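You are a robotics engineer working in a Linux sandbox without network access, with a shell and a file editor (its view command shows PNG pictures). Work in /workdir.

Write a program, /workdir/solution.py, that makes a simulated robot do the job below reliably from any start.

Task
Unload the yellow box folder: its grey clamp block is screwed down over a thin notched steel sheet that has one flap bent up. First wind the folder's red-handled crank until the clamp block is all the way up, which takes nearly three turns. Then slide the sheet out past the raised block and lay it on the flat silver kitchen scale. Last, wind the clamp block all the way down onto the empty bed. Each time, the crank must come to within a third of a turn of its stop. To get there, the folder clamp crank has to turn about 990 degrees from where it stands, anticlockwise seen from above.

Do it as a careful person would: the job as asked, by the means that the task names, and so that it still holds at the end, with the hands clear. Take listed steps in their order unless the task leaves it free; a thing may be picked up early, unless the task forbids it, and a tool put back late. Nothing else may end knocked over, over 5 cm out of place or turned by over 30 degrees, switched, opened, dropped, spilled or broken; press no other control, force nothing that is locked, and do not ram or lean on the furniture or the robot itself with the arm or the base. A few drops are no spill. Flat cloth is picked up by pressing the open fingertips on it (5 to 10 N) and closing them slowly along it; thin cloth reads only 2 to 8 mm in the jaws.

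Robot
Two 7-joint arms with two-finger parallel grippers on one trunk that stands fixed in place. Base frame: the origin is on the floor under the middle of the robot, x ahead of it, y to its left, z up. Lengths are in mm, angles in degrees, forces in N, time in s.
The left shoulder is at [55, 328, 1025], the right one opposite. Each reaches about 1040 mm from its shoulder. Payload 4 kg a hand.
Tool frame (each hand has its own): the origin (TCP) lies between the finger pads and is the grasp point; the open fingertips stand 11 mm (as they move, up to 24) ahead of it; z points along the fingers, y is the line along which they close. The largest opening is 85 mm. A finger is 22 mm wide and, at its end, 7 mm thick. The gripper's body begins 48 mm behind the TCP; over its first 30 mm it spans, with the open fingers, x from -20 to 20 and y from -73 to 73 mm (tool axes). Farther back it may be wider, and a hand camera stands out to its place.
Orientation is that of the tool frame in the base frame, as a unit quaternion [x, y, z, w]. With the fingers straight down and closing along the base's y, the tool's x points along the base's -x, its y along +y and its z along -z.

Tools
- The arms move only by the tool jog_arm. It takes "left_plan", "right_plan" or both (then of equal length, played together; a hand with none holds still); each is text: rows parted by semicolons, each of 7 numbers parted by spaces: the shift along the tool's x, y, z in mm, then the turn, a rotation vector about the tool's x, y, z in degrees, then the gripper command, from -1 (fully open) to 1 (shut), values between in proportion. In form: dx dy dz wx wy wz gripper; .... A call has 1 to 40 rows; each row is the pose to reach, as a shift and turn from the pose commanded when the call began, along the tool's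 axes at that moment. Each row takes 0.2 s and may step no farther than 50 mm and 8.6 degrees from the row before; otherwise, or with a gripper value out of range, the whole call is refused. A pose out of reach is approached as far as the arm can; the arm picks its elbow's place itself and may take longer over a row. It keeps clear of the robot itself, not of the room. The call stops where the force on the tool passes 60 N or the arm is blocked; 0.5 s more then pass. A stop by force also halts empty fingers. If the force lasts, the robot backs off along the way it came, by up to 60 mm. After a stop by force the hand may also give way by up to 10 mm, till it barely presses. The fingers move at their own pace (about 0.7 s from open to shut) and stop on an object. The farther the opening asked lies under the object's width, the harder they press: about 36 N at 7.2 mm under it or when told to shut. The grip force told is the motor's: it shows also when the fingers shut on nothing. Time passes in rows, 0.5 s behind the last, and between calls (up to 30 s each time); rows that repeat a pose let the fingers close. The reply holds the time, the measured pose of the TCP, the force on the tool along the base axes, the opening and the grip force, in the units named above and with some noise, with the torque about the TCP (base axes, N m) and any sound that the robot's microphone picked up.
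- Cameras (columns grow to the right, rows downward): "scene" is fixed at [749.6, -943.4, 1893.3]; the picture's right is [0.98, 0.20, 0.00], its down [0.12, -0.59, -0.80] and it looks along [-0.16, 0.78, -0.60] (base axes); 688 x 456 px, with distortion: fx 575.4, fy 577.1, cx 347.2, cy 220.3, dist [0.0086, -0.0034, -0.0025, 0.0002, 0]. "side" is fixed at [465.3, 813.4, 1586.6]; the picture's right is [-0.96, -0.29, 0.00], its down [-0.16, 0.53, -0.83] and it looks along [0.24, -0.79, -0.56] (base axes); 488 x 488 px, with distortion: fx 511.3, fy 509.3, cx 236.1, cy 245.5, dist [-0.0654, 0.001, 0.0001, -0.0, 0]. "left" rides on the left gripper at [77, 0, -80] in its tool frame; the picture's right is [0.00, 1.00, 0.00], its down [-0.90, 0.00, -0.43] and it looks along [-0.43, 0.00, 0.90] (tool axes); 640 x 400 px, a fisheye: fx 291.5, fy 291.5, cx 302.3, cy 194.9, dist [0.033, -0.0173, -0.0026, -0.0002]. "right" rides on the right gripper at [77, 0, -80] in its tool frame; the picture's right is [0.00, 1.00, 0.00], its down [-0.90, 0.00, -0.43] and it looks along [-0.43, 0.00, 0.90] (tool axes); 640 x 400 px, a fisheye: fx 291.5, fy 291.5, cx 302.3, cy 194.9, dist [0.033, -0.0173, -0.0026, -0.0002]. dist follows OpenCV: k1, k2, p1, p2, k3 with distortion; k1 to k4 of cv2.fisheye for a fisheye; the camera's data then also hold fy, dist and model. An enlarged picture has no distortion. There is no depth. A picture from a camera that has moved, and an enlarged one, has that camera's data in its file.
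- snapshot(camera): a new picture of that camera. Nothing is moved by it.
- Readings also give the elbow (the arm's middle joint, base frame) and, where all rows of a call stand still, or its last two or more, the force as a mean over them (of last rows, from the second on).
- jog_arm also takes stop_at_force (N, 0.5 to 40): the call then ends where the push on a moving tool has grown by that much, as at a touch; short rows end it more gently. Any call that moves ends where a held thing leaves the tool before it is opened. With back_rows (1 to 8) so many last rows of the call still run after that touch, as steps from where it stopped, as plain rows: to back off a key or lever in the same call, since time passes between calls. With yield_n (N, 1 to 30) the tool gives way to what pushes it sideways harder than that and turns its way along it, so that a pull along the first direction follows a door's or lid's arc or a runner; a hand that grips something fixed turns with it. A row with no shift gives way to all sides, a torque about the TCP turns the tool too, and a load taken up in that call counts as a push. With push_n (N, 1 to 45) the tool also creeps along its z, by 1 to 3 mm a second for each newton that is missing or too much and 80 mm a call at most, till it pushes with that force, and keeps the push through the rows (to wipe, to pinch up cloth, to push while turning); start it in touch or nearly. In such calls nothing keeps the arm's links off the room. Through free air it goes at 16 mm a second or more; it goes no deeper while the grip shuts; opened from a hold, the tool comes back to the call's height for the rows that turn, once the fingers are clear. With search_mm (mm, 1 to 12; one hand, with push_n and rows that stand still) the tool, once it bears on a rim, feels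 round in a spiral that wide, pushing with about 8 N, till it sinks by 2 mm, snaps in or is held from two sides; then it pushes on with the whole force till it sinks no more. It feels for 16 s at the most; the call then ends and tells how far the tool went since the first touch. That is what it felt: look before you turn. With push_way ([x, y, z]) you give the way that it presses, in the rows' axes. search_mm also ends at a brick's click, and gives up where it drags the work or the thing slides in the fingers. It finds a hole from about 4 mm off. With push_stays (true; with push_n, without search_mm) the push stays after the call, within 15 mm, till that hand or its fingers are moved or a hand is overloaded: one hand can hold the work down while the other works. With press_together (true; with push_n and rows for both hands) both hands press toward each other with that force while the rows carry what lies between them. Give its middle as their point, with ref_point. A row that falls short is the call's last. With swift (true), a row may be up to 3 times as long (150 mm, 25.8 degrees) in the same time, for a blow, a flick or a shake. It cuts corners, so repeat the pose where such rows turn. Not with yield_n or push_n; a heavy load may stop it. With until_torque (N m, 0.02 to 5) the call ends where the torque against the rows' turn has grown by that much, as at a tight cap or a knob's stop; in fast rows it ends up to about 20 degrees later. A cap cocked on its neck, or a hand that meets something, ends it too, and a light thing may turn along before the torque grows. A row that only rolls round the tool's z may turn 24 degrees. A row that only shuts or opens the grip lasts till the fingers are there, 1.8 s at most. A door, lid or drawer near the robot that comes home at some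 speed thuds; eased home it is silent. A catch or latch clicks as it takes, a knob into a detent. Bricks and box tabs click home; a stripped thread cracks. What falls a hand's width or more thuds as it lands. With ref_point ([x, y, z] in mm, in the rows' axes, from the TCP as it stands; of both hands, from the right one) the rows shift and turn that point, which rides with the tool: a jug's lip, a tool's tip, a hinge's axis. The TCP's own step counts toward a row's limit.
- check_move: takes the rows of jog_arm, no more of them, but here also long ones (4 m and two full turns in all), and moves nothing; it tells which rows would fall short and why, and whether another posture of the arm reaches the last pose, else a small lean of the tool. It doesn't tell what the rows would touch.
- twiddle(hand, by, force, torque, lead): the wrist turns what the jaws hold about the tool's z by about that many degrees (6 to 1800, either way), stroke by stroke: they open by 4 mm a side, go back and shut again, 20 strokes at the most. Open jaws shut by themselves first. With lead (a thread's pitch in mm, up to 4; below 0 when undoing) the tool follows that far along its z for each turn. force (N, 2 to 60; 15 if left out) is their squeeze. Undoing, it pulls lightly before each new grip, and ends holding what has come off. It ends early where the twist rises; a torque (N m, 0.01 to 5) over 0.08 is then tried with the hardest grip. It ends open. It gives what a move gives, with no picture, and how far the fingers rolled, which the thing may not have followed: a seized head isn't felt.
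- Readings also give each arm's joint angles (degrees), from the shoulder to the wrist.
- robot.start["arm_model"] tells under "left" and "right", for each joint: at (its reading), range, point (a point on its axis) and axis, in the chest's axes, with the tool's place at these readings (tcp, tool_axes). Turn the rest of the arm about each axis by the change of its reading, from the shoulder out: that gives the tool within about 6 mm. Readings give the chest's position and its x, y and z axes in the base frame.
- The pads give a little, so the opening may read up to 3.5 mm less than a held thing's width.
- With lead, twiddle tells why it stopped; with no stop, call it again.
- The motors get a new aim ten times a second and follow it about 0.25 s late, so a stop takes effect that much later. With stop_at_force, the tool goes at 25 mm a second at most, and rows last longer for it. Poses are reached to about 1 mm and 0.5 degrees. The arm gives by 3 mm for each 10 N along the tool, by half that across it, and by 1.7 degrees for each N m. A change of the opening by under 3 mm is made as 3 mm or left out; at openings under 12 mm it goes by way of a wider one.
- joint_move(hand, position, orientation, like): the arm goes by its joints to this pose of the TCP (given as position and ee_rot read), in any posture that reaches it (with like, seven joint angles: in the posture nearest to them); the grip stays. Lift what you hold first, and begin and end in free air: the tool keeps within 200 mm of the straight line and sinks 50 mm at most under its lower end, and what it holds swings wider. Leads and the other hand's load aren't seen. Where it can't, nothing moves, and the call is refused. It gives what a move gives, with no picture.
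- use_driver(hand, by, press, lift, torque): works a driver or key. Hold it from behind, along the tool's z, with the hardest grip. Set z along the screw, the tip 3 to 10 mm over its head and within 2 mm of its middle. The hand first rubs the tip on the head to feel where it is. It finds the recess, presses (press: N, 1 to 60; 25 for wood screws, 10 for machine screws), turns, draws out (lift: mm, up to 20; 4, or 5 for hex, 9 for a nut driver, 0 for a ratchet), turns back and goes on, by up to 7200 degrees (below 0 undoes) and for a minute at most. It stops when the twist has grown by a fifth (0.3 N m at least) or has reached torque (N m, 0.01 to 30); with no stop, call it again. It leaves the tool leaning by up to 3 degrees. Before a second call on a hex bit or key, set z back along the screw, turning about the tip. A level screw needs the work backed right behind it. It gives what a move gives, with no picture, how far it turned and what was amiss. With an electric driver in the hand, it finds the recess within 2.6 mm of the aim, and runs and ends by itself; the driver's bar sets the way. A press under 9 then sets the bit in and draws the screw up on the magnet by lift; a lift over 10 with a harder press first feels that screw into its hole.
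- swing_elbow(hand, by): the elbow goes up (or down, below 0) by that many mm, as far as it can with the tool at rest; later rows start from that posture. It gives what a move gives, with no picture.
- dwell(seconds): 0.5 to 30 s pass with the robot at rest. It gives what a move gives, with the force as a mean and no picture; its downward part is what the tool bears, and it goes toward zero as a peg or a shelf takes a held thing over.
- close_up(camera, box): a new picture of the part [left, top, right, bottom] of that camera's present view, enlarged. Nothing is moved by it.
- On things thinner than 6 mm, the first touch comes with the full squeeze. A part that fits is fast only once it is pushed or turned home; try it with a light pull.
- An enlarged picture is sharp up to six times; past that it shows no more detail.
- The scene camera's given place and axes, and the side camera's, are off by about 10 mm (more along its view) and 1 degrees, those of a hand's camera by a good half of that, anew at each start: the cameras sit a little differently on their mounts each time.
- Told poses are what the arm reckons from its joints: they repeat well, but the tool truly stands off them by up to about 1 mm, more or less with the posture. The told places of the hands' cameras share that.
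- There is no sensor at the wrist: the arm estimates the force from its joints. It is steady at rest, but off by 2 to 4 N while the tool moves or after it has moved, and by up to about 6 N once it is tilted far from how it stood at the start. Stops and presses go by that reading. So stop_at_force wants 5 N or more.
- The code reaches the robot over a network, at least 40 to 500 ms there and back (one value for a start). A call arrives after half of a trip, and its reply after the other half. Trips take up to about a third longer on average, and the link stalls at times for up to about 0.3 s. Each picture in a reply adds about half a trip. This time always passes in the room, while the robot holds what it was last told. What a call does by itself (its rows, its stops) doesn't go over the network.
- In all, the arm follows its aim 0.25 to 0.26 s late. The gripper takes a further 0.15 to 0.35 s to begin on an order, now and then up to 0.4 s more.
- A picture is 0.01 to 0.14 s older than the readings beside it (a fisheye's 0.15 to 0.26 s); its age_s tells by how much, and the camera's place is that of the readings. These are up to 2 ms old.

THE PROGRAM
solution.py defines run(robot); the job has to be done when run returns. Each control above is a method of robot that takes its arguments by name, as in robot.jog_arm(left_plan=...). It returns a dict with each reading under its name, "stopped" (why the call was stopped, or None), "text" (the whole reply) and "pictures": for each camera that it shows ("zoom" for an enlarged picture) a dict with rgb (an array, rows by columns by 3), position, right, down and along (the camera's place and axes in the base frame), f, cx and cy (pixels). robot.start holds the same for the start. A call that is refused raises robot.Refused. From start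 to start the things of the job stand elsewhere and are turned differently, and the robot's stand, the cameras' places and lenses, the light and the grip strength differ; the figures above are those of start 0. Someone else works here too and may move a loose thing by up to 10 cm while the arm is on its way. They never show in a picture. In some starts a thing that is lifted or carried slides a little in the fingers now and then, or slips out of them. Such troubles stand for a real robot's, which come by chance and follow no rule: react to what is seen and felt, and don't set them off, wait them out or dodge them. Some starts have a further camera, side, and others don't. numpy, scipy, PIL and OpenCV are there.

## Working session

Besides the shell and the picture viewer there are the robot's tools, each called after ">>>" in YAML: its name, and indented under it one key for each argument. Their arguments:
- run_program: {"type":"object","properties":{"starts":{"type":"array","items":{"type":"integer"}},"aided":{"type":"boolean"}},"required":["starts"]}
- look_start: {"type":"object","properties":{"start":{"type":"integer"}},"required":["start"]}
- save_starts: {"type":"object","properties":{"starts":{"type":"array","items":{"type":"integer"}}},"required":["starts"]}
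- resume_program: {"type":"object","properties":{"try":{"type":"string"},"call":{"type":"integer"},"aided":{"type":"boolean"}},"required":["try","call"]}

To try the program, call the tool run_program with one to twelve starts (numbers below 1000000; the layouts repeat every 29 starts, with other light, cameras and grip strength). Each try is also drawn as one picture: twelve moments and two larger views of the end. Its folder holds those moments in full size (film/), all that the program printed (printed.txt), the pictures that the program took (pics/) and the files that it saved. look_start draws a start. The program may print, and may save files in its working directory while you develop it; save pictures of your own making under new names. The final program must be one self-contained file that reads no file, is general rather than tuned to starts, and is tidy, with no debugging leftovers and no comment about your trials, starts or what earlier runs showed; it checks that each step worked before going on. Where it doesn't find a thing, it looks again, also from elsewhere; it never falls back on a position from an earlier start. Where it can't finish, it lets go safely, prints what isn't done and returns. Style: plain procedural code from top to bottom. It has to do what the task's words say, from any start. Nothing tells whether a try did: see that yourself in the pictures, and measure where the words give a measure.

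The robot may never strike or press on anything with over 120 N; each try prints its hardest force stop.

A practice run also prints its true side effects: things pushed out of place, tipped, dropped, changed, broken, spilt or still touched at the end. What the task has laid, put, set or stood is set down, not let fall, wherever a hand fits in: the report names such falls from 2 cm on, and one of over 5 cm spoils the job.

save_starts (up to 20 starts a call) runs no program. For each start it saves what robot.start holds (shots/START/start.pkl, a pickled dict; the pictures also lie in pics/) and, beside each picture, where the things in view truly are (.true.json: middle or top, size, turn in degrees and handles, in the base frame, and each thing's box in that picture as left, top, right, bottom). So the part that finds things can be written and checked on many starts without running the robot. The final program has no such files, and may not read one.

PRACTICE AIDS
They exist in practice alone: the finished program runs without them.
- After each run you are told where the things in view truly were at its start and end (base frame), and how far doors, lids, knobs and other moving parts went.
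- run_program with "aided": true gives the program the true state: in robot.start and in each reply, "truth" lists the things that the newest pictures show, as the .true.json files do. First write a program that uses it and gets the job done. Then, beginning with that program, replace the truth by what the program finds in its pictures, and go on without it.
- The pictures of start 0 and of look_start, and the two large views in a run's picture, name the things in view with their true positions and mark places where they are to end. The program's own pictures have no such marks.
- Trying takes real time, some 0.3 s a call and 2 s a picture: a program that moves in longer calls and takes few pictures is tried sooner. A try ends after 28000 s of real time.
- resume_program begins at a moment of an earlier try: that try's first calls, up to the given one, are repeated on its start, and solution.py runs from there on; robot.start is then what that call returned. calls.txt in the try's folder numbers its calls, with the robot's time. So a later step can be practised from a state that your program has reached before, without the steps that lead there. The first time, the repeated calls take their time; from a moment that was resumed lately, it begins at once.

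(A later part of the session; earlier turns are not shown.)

View /workdir/pics/m0.png

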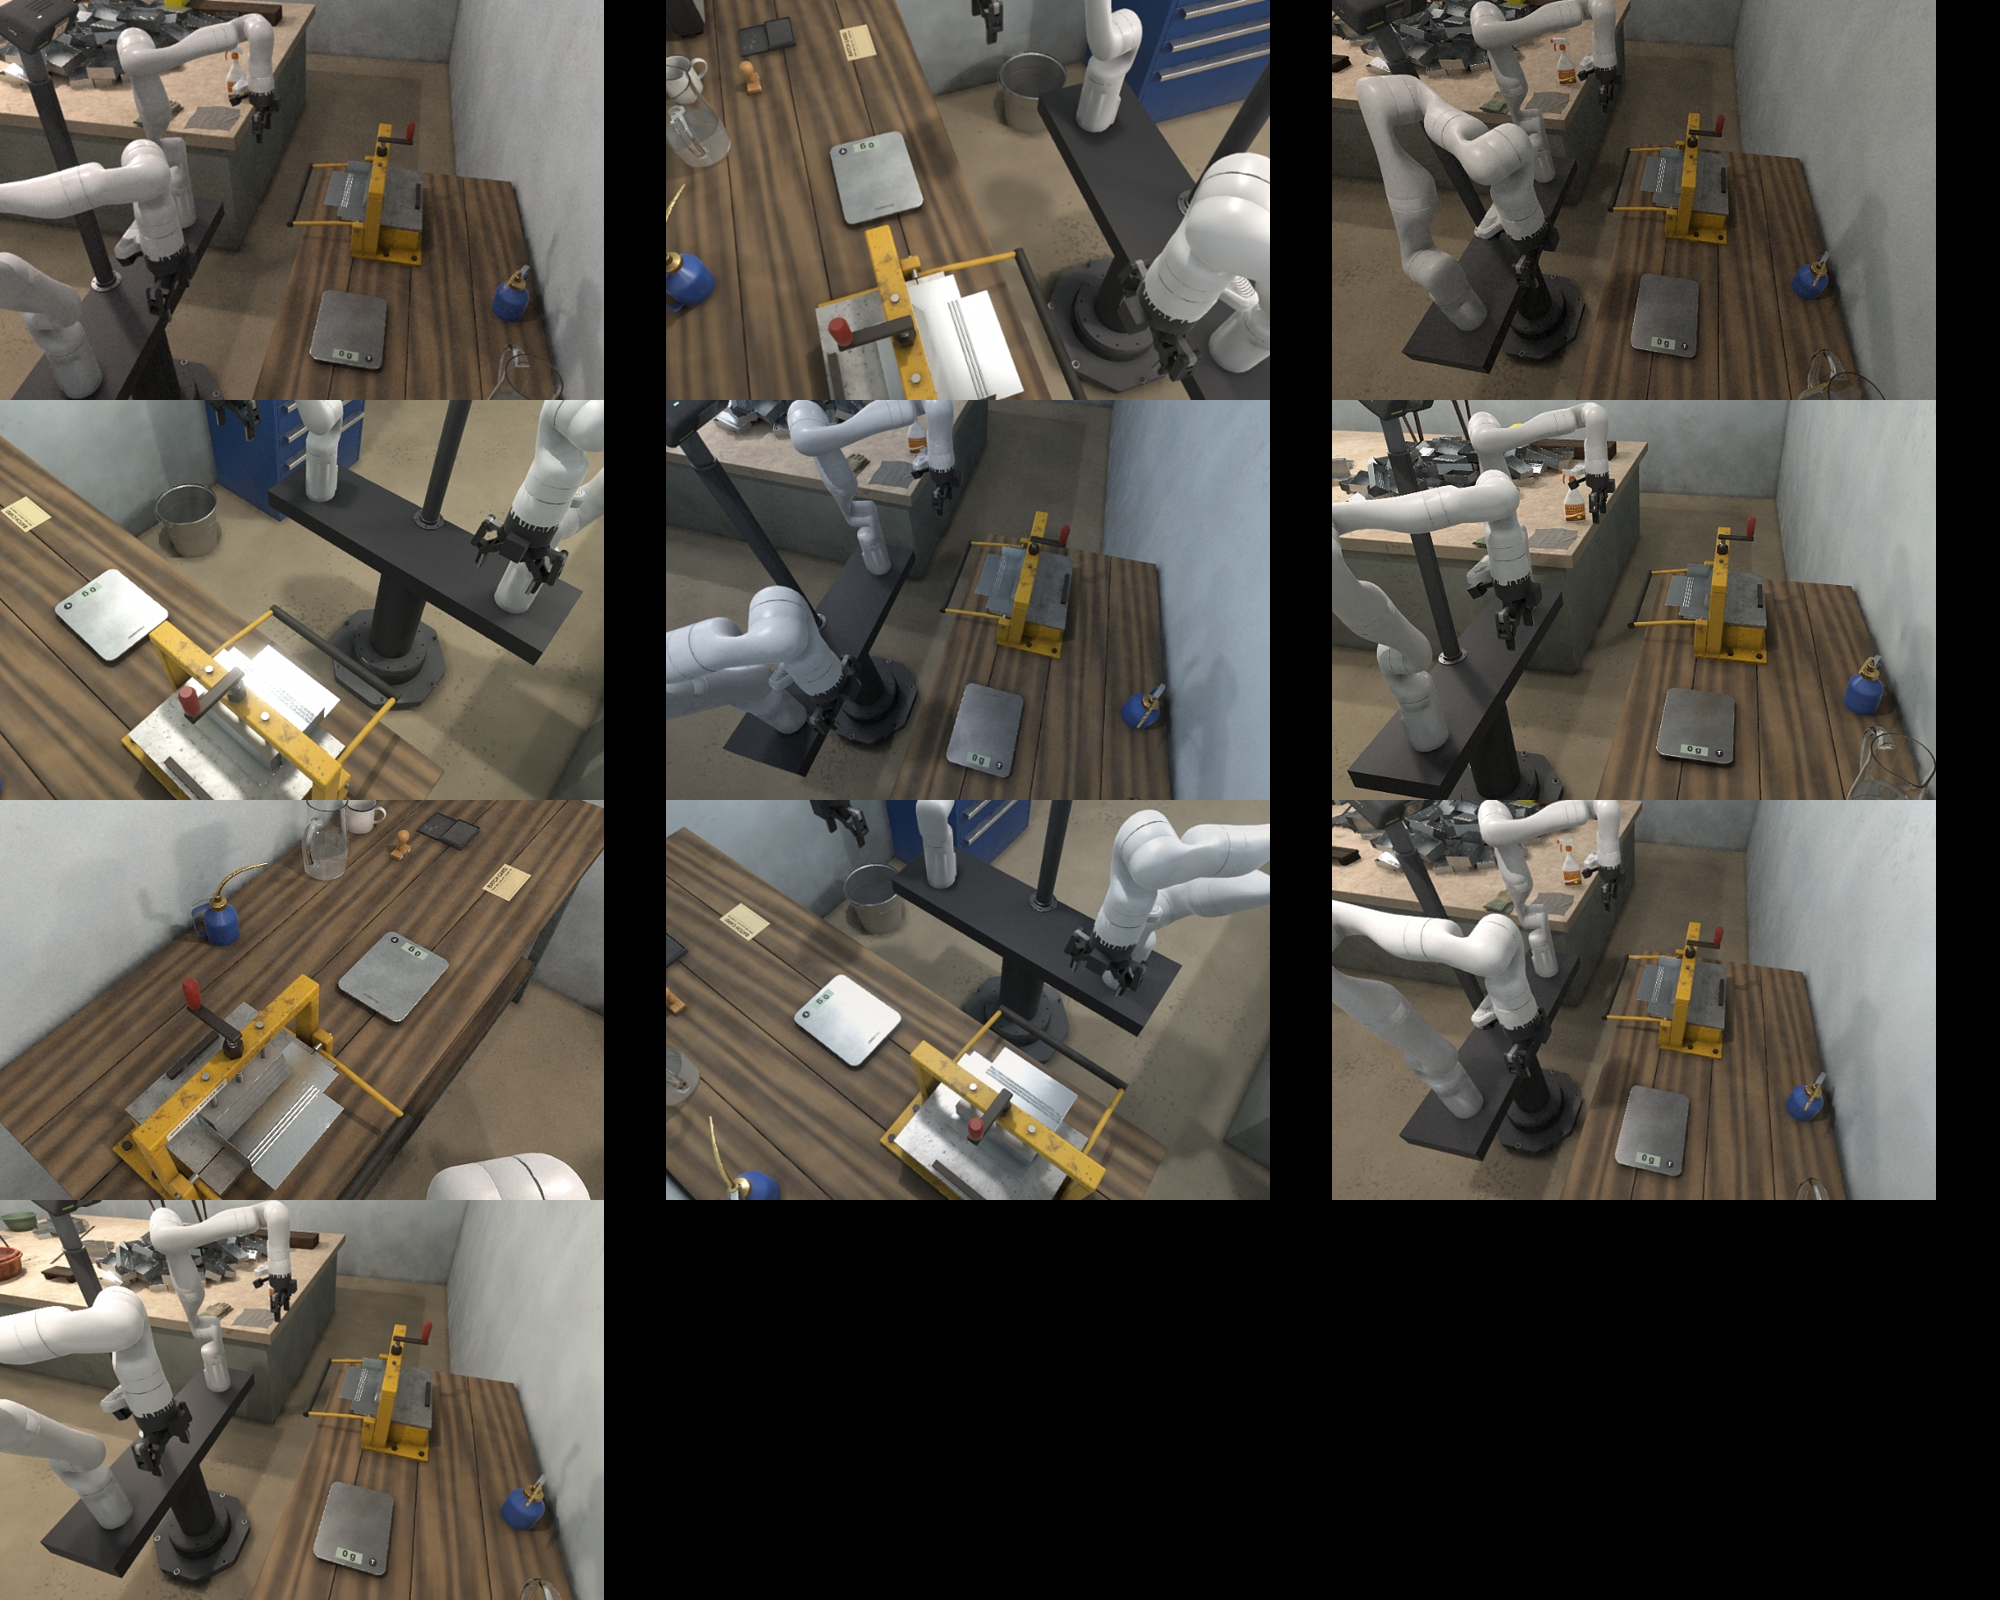

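>>> save_starts:
  starts: [20,21,22,23,24,25,26,27,28]

```text
shots/20: start.pkl, pics/000_scene.true.json, pics/000_right.true.json, pics/000_left.true.json, pics/000_side.true.json
shots/21: start.pkl, pics/000_scene.true.json, pics/000_right.true.json, pics/000_left.true.json, pics/000_side.true.json
shots/22: start.pkl, pics/000_scene.true.json, pics/000_right.true.json, pics/000_left.true.json, pics/000_side.true.json
shots/23: start.pkl, pics/000_scene.true.json, pics/000_right.true.json, pics/000_left.true.json, pics/000_side.true.json
shots/24: start.pkl, pics/000_scene.true.json, pics/000_right.true.json, pics/000_left.true.json, pics/000_side.true.json
shots/25: start.pkl, pics/000_scene.true.json, pics/000_right.true.json, pics/000_left.true.json, pics/000_side.true.json
shots/26: start.pkl, pics/000_scene.true.json, pics/000_right.true.json, pics/000_left.true.json, pics/000_side.true.json
shots/27: start.pkl, pics/000_scene.true.json, pics/000_right.true.json, pics/000_left.true.json, pics/000_side.true.json
shots/28: start.pkl, pics/000_scene.true.json, pics/000_right.true.json, pics/000_left.true.json, pics/000_side.true.json
```

```bash
cd /workdir; cat > summ.py <<'E'
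import json,pickle,glob,sys,os
for s in sorted(int(x) for x in os.listdir('shots')):
    T={}
    for c in ['scene','left','right','side']:
        try: j=json.load(open(f'shots/{s}/pics/000_{c}.true.json'))
        except: continue
        for t in j['things']:
            T[t['name']]=t
    d=pickle.load(open(f'shots/{s}/start.pkl','rb'))
    c=T['folder clamp crank'];b=T['notched steel blank'];k=T['kitchen scale']
    print(s,'side' in d['pictures'],c['pivot'],c['handles'][0],c['now'],b['centre'],b['yaw'],k['centre'],k['yaw'],d['pictures']['scene']['position'].round(), d['left_position'][2])
E
python3 summ.py
```

```text
0 True [732.0, 330.0, 1122.0] [805.0, 330.0, 1187.0] 90.0 [680.0, 330.0, 961.0] 90.0 [710.0, -130.0, 869.0] 0.0 [ 750. -943. 1893.] 1129.4
1 True [682.0, 230.0, 1122.0] [755.0, 230.0, 1187.0] 90.0 [630.0, 230.0, 961.0] 90.0 [660.0, -230.0, 869.0] 0.0 [ 680.  511. 1846.] 1129.3
2 True [682.0, 180.0, 1122.0] [755.0, 180.0, 1187.0] 90.0 [630.0, 180.0, 961.0] 90.0 [660.0, -280.0, 869.0] 0.0 [ 650. -682. 1750.] 1129.0
3 True [832.0, 130.0, 1122.0] [905.0, 130.0, 1187.0] 90.0 [780.0, 130.0, 961.0] 90.0 [810.0, -330.0, 869.0] 0.0 [1047.  445. 1808.] 1129.2
4 True [682.0, 230.0, 1122.0] [755.0, 230.0, 1187.0] 90.0 [630.0, 230.0, 961.0] 90.0 [660.0, -230.0, 869.0] 0.0 [ 685. -508. 1851.] 1129.2
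5 True [782.0, 180.0, 1122.0] [855.0, 180.0, 1187.0] 90.0 [730.0, 180.0, 961.0] 90.0 [760.0, -280.0, 869.0] 0.0 [  784. -1113.  1737.] 1129.4
6 True [782.0, 230.0, 1122.0] [855.0, 230.0, 1187.0] 90.0 [730.0, 230.0, 961.0] 90.0 [760.0, -230.0, 869.0] 0.0 [ 423.  510. 1836.] 1129.2
7 True [682.0, 330.0, 1122.0] [755.0, 330.0, 1187.0] 90.0 [630.0, 330.0, 961.0] 90.0 [660.0, -130.0, 869.0] 0.0 [ 890.  438. 1871.] 1129.3
8 True [682.0, 130.0, 1122.0] [755.0, 130.0, 1187.0] 90.0 [630.0, 130.0, 961.0] 90.0 [660.0, -330.0, 869.0] 0.0 [ 685. -720. 1760.] 1129.4
9 True [782.0, 230.0, 1122.0] [855.0, 230.0, 1187.0] 90.0 [730.0, 230.0, 961.0] 90.0 [760.0, -230.0, 869.0] 0.0 [ 776. -691. 1667.] 1129.0
10 True [682.0, 230.0, 1122.0] [755.0, 230.0, 1187.0] 90.0 [630.0, 230.0, 961.0] 90.0 [660.0, -230.0, 869.0] 0.0 [ 729. -611. 1753.] 1129.7
11 True [682.0, 280.0, 1122.0] [755.0, 280.0, 1187.0] 90.0 [630.0, 280.0, 961.0] 90.0 [660.0, -180.0, 869.0] 0.0 [ 878.  655. 1648.] 1129.6
12 True [682.0, 130.0, 1122.0] [755.0, 130.0, 1187.0] 90.0 [630.0, 130.0, 961.0] 90.0 [660.0, -330.0, 869.0] 0.0 [ 625.  601. 1784.] 1129.4
13 True [682.0, 330.0, 1122.0] [755.0, 330.0, 1187.0] 90.0 [630.0, 330.0, 961.0] 90.0 [660.0, -130.0, 869.0] 0.0 [ 883.  721. 1619.] 1129.3
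14 True [832.0, 280.0, 1122.0] [905.0, 280.0, 1187.0] 90.0 [780.0, 280.0, 961.0] 90.0 [810.0, -180.0, 869.0] 0.0 [ 961.  530. 1825.] 1129.5
15 True [682.0, 330.0, 1122.0] [755.0, 330.0, 1187.0] 90.0 [630.0, 330.0, 961.0] 90.0 [660.0, -130.0, 869.0] 0.0 [ 844. -399. 1864.] 1129.7
16 True [732.0, 180.0, 1122.0] [805.0, 180.0, 1187.0] 90.0 [680.0, 180.0, 961.0] 90.0 [710.0, -280.0, 869.0] 0.0 [ 585.  670. 1709.] 1129.4
17 True [682.0, 230.0, 1122.0] [755.0, 230.0, 1187.0] 90.0 [630.0, 230.0, 961.0] 90.0 [660.0, -230.0, 869.0] 0.0 [ 462. -635. 1742.] 1129.5
18 True [832.0, 280.0, 1122.0] [905.0, 280.0, 1187.0] 90.0 [780.0, 280.0, 961.0] 90.0 [810.0, -180.0, 869.0] 0.0 [ 949. -932. 1912.] 1129.4
19 True [732.0, 230.0, 1122.0] [805.0, 230.0, 1187.0] 90.0 [680.0, 230.0, 961.0] 90.0 [710.0, -230.0, 869.0] 0.0 [ 711.  611. 1761.] 1129.5
20 True [732.0, 130.0, 1122.0] [805.0, 130.0, 1187.0] 90.0 [680.0, 130.0, 961.0] 90.0 [710.0, -330.0, 869.0] 0.0 [ 816. -954. 2006.] 1128.7
21 True [782.0, 280.0, 1122.0] [855.0, 280.0, 1187.0] 90.0 [730.0, 280.0, 961.0] 90.0 [760.0, -180.0, 869.0] 0.0 [ 934. -453. 1838.] 1129.6
22 True [732.0, 130.0, 1122.0] [805.0, 130.0, 1187.0] 90.0 [680.0, 130.0, 961.0] 90.0 [710.0, -330.0, 869.0] 0.0 [ 712.  704. 1647.] 1129.6
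23 True [682.0, 230.0, 1122.0] [755.0, 230.0, 1187.0] 90.0 [630.0, 230.0, 961.0] 90.0 [660.0, -230.0, 869.0] 0.0 [ 551. -568. 1814.] 1129.1
24 True [732.0, 230.0, 1122.0] [805.0, 230.0, 1187.0] 90.0 [680.0, 230.0, 961.0] 90.0 [710.0, -230.0, 869.0] 0.0 [ 617. -592. 1794.] 1129.2
25 True [732.0, 330.0, 1122.0] [805.0, 330.0, 1187.0] 90.0 [680.0, 330.0, 961.0] 90.0 [710.0, -130.0, 869.0] 0.0 [ 312.  695. 1696.] 1129.0
26 True [782.0, 230.0, 1122.0] [855.0, 230.0, 1187.0] 90.0 [730.0, 230.0, 961.0] 90.0 [760.0, -230.0, 869.0] 0.0 [ 954. -605. 1688.] 1129.7
27 True [732.0, 230.0, 1122.0] [805.0, 230.0, 1187.0] 90.0 [680.0, 230.0, 961.0] 90.0 [710.0, -230.0, 869.0] 0.0 [ 730.  557. 1807.] 1129.4
28 True [782.0, 180.0, 1122.0] [855.0, 180.0, 1187.0] 90.0 [730.0, 180.0, 961.0] 90.0 [760.0, -280.0, 869.0] 0.0 [ 730. -642. 1792.] 1129.7
```

```bash
mkdir -p /workdir/dev; cd /workdir; cat > dev/lib0.py <<'E'
import numpy as np, cv2, pickle
from scipy.spatial.transform import Rotation as Rot
S={}
def note(r):
    S['r']=r
    return r
def pose(h):
    r=S['r']; return np.array(r[h+'_position'],float), Rot.from_quat(r[h+'_ee_rot']).as_matrix()
def aim(tilt,yaw=0,flip=True):
    t=np.radians(tilt)
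    z=np.array([np.sin(t),0,-np.cos(t)]); y=np.array([0,-1.,0]) if flip else np.array([0,1.,0])
    R=np.column_stack([np.cross(y,z),y,z])
    return Rot.from_euler('z',yaw,degrees=True).as_matrix()@R
def rows(p0,R0,path):
    out=[]
    for p,R,g in path:
        d=R0.T@(np.asarray(p)-p0); w=Rot.from_matrix(R0.T@R).as_rotvec(degrees=True)
        out.append(' '.join('%.2f'%v for v in [*d,*w])+' %.3f'%g)
    return ';'.join(out)
def line(p0,R0,p,R,g,step=30,turn=7):
    p=np.asarray(p,float)
    w=Rot.from_matrix(R0.T@R).as_rotvec()
    n=int(max(1,np.ceil(np.linalg.norm(p-p0)/step),np.ceil(np.degrees(np.linalg.norm(w))/turn)))
    return [(p0+(p-p0)*k/n,R0@Rot.from_rotvec(w*k/n).as_matrix(),g) for k in range(1,n+1)]
def play(robot,h,path,base=None,**kw):
    while path:
        p0,R0=base if base is not None else pose(h)
        r=note(robot.jog_arm(**{h+'_plan':rows(p0,R0,path[:40])},**kw))
        if base is not None: base=path[:40][-1][:2]
        path=path[40:]
        if r['stopped']: print('STOP',r['stopped']); break
    return r
def go(robot,h,p,R,g,step=30,turn=7,**kw):
    p0,R0=pose(h)
    return play(robot,h,line(p0,R0,p,R,g,step,turn),**kw)
def show(h,tag=''):
    r=S['r']; print(tag,'t',r['time_s'],r[h+'_position'],'F',r[h+'_ft_force'],'M',r[h+'_moment'],'w',r[h+'_grip_width'],r[h+'_grasp_force'],'q',r[h+'_joint angles'],r['stopped'])
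def thing(r,name):
    t=r['truth']
    if isinstance(t,dict): t=t.get('things',t)
    return [x for x in t if x['name']==name]
E
cat > dev/e1.py <<'E'
def run(robot):
    note(robot.start)
    print(type(robot.start['truth']), str(robot.start['truth'])[:300])
    c=np.array(thing(robot.start,'folder clamp crank')[0]['pivot'])
    h='left'
    r=note(robot.joint_move(hand=h,position=[430,330,1200],orientation=list(Rot.from_matrix(aim(50)).as_quat())))
    print(r['text']); print(r.keys(), list(r['pictures']))
    r=robot.snapshot(camera=h); print(r['text']); print(r.keys())
    for p,t,y in [([c[0]-160,c[1],1080],60,0),([c[0]-170,c[1]+60,1000],80,0),([c[0]-110,c[1]+190,1030],70,-50),([c[0]-110,c[1]+190,1200],70,-50),([c[0]-60,c[1],1250],70,0),([c[0]-180,c[1]-100,1200],60,0),([c[0]-180,c[1]-170,1030],70,20),([c[0]-140,c[1]-400,1050],45,-35)]:
        r=go(robot,h,p,aim(t,y),-1); show(h); print(list(r['pictures']))
        r=robot.snapshot(camera=h)
        r=robot.close_up(camera=h,box=[160,60,480,300])
        print({k:(v if k!='rgb' else v.shape) for k,v in r['pictures']['zoom'].items()})
E
cat dev/lib0.py dev/e1.py > solution.py
```

```text
(no output)
```

>>> run_program:
  starts: [0]
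  aided: true

```text
start 0: the program ran to its end; ended at 32 s after 26 calls; force stops 0; side effects: none; picture: runs/003_start0/film.png
truly, at the start (base frame, mm): folder clamp crank middle [769.0, 330.0, 1141.0], turned to 90.0 degrees (shut 0.0, open 1080.0); notched steel blank middle [680.0, 330.0, 961.0], turned 90.0 degrees; kitchen scale middle [710.0, -130.0, 869.0], turned 0.0 degrees; long flap middle [602.0, 330.0, 961.0], turned to 0.0 degrees (shut 0.0, open 90.0); folder apron lever middle [590.0, 330.0, 942.0], turned to -0.0 degrees (shut 0.0, open 93.0); end flap middle [680.0, 420.0, 984.0], turned to 90.0 degrees (shut 0.0, open 90.0); end flap middle [680.0, 217.0, 961.0], turned to 1.0 degrees (shut 0.0, open 90.0); folder clamp finger middle [728.0, 330.0, 989.0], slid to 2.0 (shut 0.0, open 24.0); long flap middle [759.0, 330.0, 962.0], turned to 3.2 degrees (shut 0.0, open 90.0)
truly, at the end (base frame, mm): folder clamp crank middle [769.0, 330.0, 1141.0], turned to 90.0 degrees (shut 0.0, open 1080.0); notched steel blank middle [680.0, 330.0, 961.0], turned 90.0 degrees; kitchen scale middle [710.0, -130.0, 869.0], turned 0.0 degrees; kitchen scale tare button middle [765.0, -216.0, 879.0], slid to -0.0 (shut 0.0, open 2.0); end flap middle [680.0, 217.0, 961.0], turned to 1.0 degrees (shut 0.0, open 90.0); long flap middle [602.0, 330.0, 961.0], turned to 0.0 degrees (shut 0.0, open 90.0); folder apron lever middle [590.0, 330.0, 942.0], turned to -0.0 degrees (shut 0.0, open 93.0); folder clamp finger middle [728.0, 330.0, 989.0], slid to 2.0 (shut 0.0, open 24.0); long flap middle [759.0, 330.0, 962.0], turned to 3.2 degrees (shut 0.0, open 90.0)
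truly, parts that move: folder clamp crank turns from 0 (shut) to 1080 (open) degrees: 90 at the start, 90 to 90 on the way, 90 at the end; long flap turns from 0 (shut) to 90 (open) degrees: 0 at the start, 0 to 0 on the way, 0 at the end; folder apron lever turns from 0 (shut) to 93 (open) degrees: -0 at the start, -0 to -0 on the way, -0 at the end; end flap turns from 0 (shut) to 90 (open) degrees: 90 at the start, 90 to 90 on the way, 90 at the end; end flap turns from 0 (shut) to 90 (open) degrees: 1 at the start, 1 to 1 on the way, 1 at the end; folder clamp finger slides from 0 (shut) to 24 (open) mm: 2 at the start, 2 to 2 on the way, 2 at the end; long flap turns from 0 (shut) to 90 (open) degrees: 3.2 at the start, 3.2 to 3.2 on the way, 3.2 at the end; kitchen scale tare button slides from 0 (shut) to 2 (open) mm: -0 at the start, -0 to -0 on the way, -0 at the end
,  0.0029, -0.6904]), 'f': 484.8, 'cx': 276.0, 'cy': 354.0, 'age_s': 0.192, 'rgb': (640, 640, 3)}
 t 15.5 [621.0, 519.2, 1029.9] F [1.9, 1.4, 1.9] M [0.12, 0.16, -0.36] w 85.2 0.0 q [-64.0, 50.0, -30.5, 79.0, 128.7, -70.0, -62.4] None
[]
{'position': array([ 589.3,  558. , 1129.4]), 'right': array([-7.649e-01, -6.442e-01, -7.000e-04]), 'down': array([-0.457 ,  0.5434, -0.7041]), 'along': array([ 0.4539, -0.5383, -0.7101]), 'f': 484.8, 'cx': 276.0, 'cy': 354.0, 'age_s': 0.205, 'rgb': (640, 640, 3)}
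 t 17.7 [622.7, 520.6, 1200.2] F [0.9, -0.2, 2.7] M [0.29, 0.19, -0.25] w 85.2 0.0 q [-62.7, 39.6, -31.2, 63.5, 128.9, -82.1, -83.9] None
[]
{'position': array([ 590.7,  557.2, 1300.3]), 'right': array([-0.7642, -0.645 , -0.0015]), 'down': array([-0.4602,  0.5468, -0.6995]), 'along': array([ 0.452 , -0.5338, -0.7147]), 'f': 484.8, 'cx': 276.0, 'cy': 354.0, 'age_s': 0.204, 'rgb': (640, 640, 3)}
 t 23.6 [671.6, 329.2, 1250.8] F [2.6, 0.6, 0.3] M [-0.03, 0.04, -0.21] w 85.2 0.0 q [78.9, 13.0, 95.1, 105.3, 97.9, -19.8, -105.8] None
[]
{'position': array([ 622.4,  330.2, 1350.8]), 'right': array([ 8.0e-04, -1.0e+00,  5.4e-03]), 'down': array([-0.7137, -0.0044, -0.7005]), 'along': array([ 0.7005, -0.0033, -0.7137]), 'f': 484.8, 'cx': 276.0, 'cy': 354.0, 'age_s': 0.181, 'rgb': (640, 640, 3)}
 t 25.8 [551.6, 231.1, 1199.8] F [-0.6, 2.9, 1.6] M [-0.18, 0.15, -0.34] w 85.2 0.0 q [106.3, 36.1, 128.3, 115.4, 112.2, -39.4, -131.5] None
[]
{'position': array([ 520.6,  230.5, 1306.7]), 'right': array([ 0.0016, -1.    , -0.0053]), 'down': array([-0.8236,  0.0017, -0.5672]), 'along': array([ 0.5672,  0.0053, -0.8236]), 'f': 484.8, 'cx': 276.0, 'cy': 354.0, 'age_s': 0.183, 'rgb': (640, 640, 3)}
 t 28.7 [550.9, 159.6, 1029.8] F [1.0, 1.9, 2.6] M [-0.18, 0.47, -0.14] w 85.2 0.1 q [99.7, 81.2, 109.7, 124.6, 93.5, -32.0, -164.2] None
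[]
{'position': array([ 505. ,  143.2, 1130.1]), 'right': array([ 3.359e-01, -9.419e-01,  7.000e-04]), 'down': array([-0.6737, -0.2408, -0.6986]), 'along': array([ 0.6582,  0.2341, -0.7155]), 'f': 484.8, 'cx': 276.0, 'cy': 354.0, 'age_s': 0.191, 'rgb': (640, 640, 3)}
 t 31.4 [592.1, -70.2, 1050.7] F [1.5, 2.5, 0.2] M [-0.27, 0.25, -0.33] w 85.2 0.0 q [84.1, 56.0, 98.0, 94.6, 88.9, -66.0, -124.3] None
[]
{'position': array([ 590.5,  -68.9, 1162. ]), 'right': array([-0.5728, -0.8197,  0.0057]), 'down': array([-0.7749,  0.5393, -0.3296]), 'along': array([ 0.2671, -0.1933, -0.9441]), 'f': 484.8, 'cx': 276.0, 'cy': 354.0, 'age_s': 0.192, 'rgb': (640, 640, 3)}
```

```bash
cd /workdir; ls runs/003_start0 runs/003_start0/pics; head -c 2500 runs/003_start0/printed.txt; cat runs/003_start0/calls.txt | cut -c1-200
```

```text
runs/003_start0:
calls.txt
film
film.png
pics
printed.txt
solution.py

runs/003_start0/pics:
000_left.json
000_left.png
000_right.json
000_right.png
000_scene.json
000_scene.png
000_side.json
000_side.png
003_left.json
003_left.png
005_left.json
005_left.png
006_zoom.json
006_zoom.png
008_left.json
008_left.png
009_zoom.json
009_zoom.png
012_left.json
012_left.png
013_zoom.json
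013_zoom.png
015_left.json
015_left.png
016_zoom.json
016_zoom.png
019_left.json
019_left.png
020_zoom.json
020_zoom.png
022_left.json
022_left.png
023_zoom.json
023_zoom.png
026_left.json
026_left.png
027_zoom.json
027_zoom.png
029_left.json
029_left.png
030_zoom.json
030_zoom.png
<class 'list'> [{'name': 'folder clamp crank', 'centre': [769.0, 330.0, 1141.0], 'handles': [[805.0, 330.0, 1187.0]], 'moves': 'turns', 'axis': [0.0, 0.0, 1.0], 'pivot': [732.0, 330.0, 1122.0], 'now': 90.0, 'shut_open': [0.0, 1080.0]}, {'name': 'notched steel blank', 'centre': [680.0, 330.0, 961.0], 'size': [180.0
time_s: 7.3
left_position: [430.5, 329.7, 1200.2]
left_ee_rot: [0.907, -0.001, 0.421, 0.0]
left_ft_force: [0.9, 1.9, 2.3]
left_moment: [-0.2, 0.29, -0.21]
left_grip_width: 85.2
left_grasp_force: 0.2
left_joint angles: [19.8, -26.4, 9.6, 116.6, 17.3, 40.9, -17.2]
left_elbow: [-112.9, 398.0, 1401.9]
right_position: [373.8, -334.7, 1129.1]
right_ee_rot: [0.001, 1.0, 0.001, 0.0]
right_ft_force: [-0.7, 0.5, -1.0]
right_moment: [-0.09, -0.03, 0.11]
right_grip_width: 85.2
right_grasp_force: 0.1
right_joint angles: [104.7, -28.0, 70.0, 92.8, 26.3, 96.7, 146.1]
right_elbow: [118.0, -513.8, 1399.0]
chest position: [0.1, -0.1, 1024.8]
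chest axes: [[1.0, 0.0, 0.0], [0.0, 1.0, 0.0], [0.0, 0.0, 1.0]]
dict_keys(['stopped', 'text', 'time_s', 'left_position', 'left_ee_rot', 'left_ft_force', 'left_moment', 'left_grip_width', 'left_grasp_force', 'left_joint angles', 'left_elbow', 'right_position', 'right_ee_rot', 'right_ft_force', 'right_moment', 'right_grip_width', 'right_grasp_force', 'right_joint angles', 'right_elbow', 'chest position', 'chest axes', 'truth', 'pictures']) []
taken
dict_keys(['stopped', 'text', 'taken', 'truth', 'pictures'])
 t 9.9 [571.7, 330.7, 1079.8] F [-0.2, 3.0, 1.6] M [-0.19, -0.06, -0.3] w 85.2 0.1 q [-13.5, 1.9, -13.1, 130.6, 1.6, -12.8, -1.1] None
[]
{'position': array([ 539.7,  331. , 1186.8]), 'right': array([-0.0028, -1.    ,  0.0031]), 'down': array([-8.211e-01,  5.000e-04, -5.708e-01]), 'along': array([ 0.5708, -0.0041, -0.8211]), 'f': 484.8, 'cx': 276.0, 'cy': 354.0, 'age_s': 0.196, 'rgb': (640, 640, 3)}
 t 12.1 [566.4, 365.9, 1033.1] F [-0.4, 3.5, 2.1] M [-0.26, 0.13, -0.58] w 85.2 0.1 q [-37.2, 20.1, -34.2, 144.8, 0.8, -52.9, 11.5] None
[]
{'position': array([ 514.1,  365.4, 1131.7]), 'right': array([ 3.9e-03, -1.0e+00, -1.0e-04]), 'down': array([-0.6904, -0.0027, -0.7234]), 'along': array([ 0.7234,  0.0029, -0.6904]), 'f': 484.8, 'cx': 276.0, 'cy': 354.0, 'age_s': 0.192, 'rgb': (640, 640, 3)}
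 t 15.5 [621.0, 519.2, 1029.9] F [1.9, 1.4, 1.9] M [0.12, 0.16, -0.36] w 85.2 0.0 q [-64.0, 50.0, -30.5, 79.0, 128.7, -70.0, -62.4] None
[]
{'position': array([ 589.3,  558. , 1129.4]), 'right': array([-7.649e-01, -6.442e-01, -7.000e-04])1 7.3 s joint_move
2 7.4 s snapshot
3 9.9 s jog_arm
4 10.1 s snapshot
5 10.2 s close_up
6 12.1 s jog_arm
7 12.2 s snapshot
8 12.3 s close_up
9 15.5 s jog_arm
10 15.6 s snapshot
11 15.7 s close_up
12 17.7 s jog_arm
13 17.8 s snapshot
14 18.0 s close_up
15 23.6 s jog_arm
16 23.7 s snapshot
17 23.9 s close_up
18 25.8 s jog_arm
19 25.9 s snapshot
20 26.0 s close_up
21 28.7 s jog_arm
22 28.8 s snapshot
23 28.9 s close_up
24 31.4 s jog_arm
25 31.5 s snapshot
26 31.7 s close_up
```

```bash
cd /workdir; cat > dev/mont.py <<'E'
import sys,glob
from PIL import Image, ImageDraw
out=sys.argv[1]; cols=int(sys.argv[2]); fs=sys.argv[3:]
ims=[Image.open(f).convert('RGB') for f in fs]
w=max(i.width for i in ims); h=max(i.height for i in ims)
W=Image.new('RGB',(w*cols,h*((len(ims)+cols-1)//cols)))
for k,(i,f) in enumerate(zip(ims,fs)):
    ImageDraw.Draw(i).text((4,4),f[-32:],fill=(0,255,0))
    W.paste(i,((k%cols)*w,(k//cols)*h))
W.thumbnail((1920,1920)); W.save(out)
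E
python3 dev/mont.py pics/a.png 3 runs/003_start0/pics/0{03,05,08,12,15,19,22,26,29}_left.png; python3 dev/mont.py pics/b.png 3 runs/003_start0/pics/0{06,09,13,16,20,27}_zoom.png
```

```text
(no output)
```

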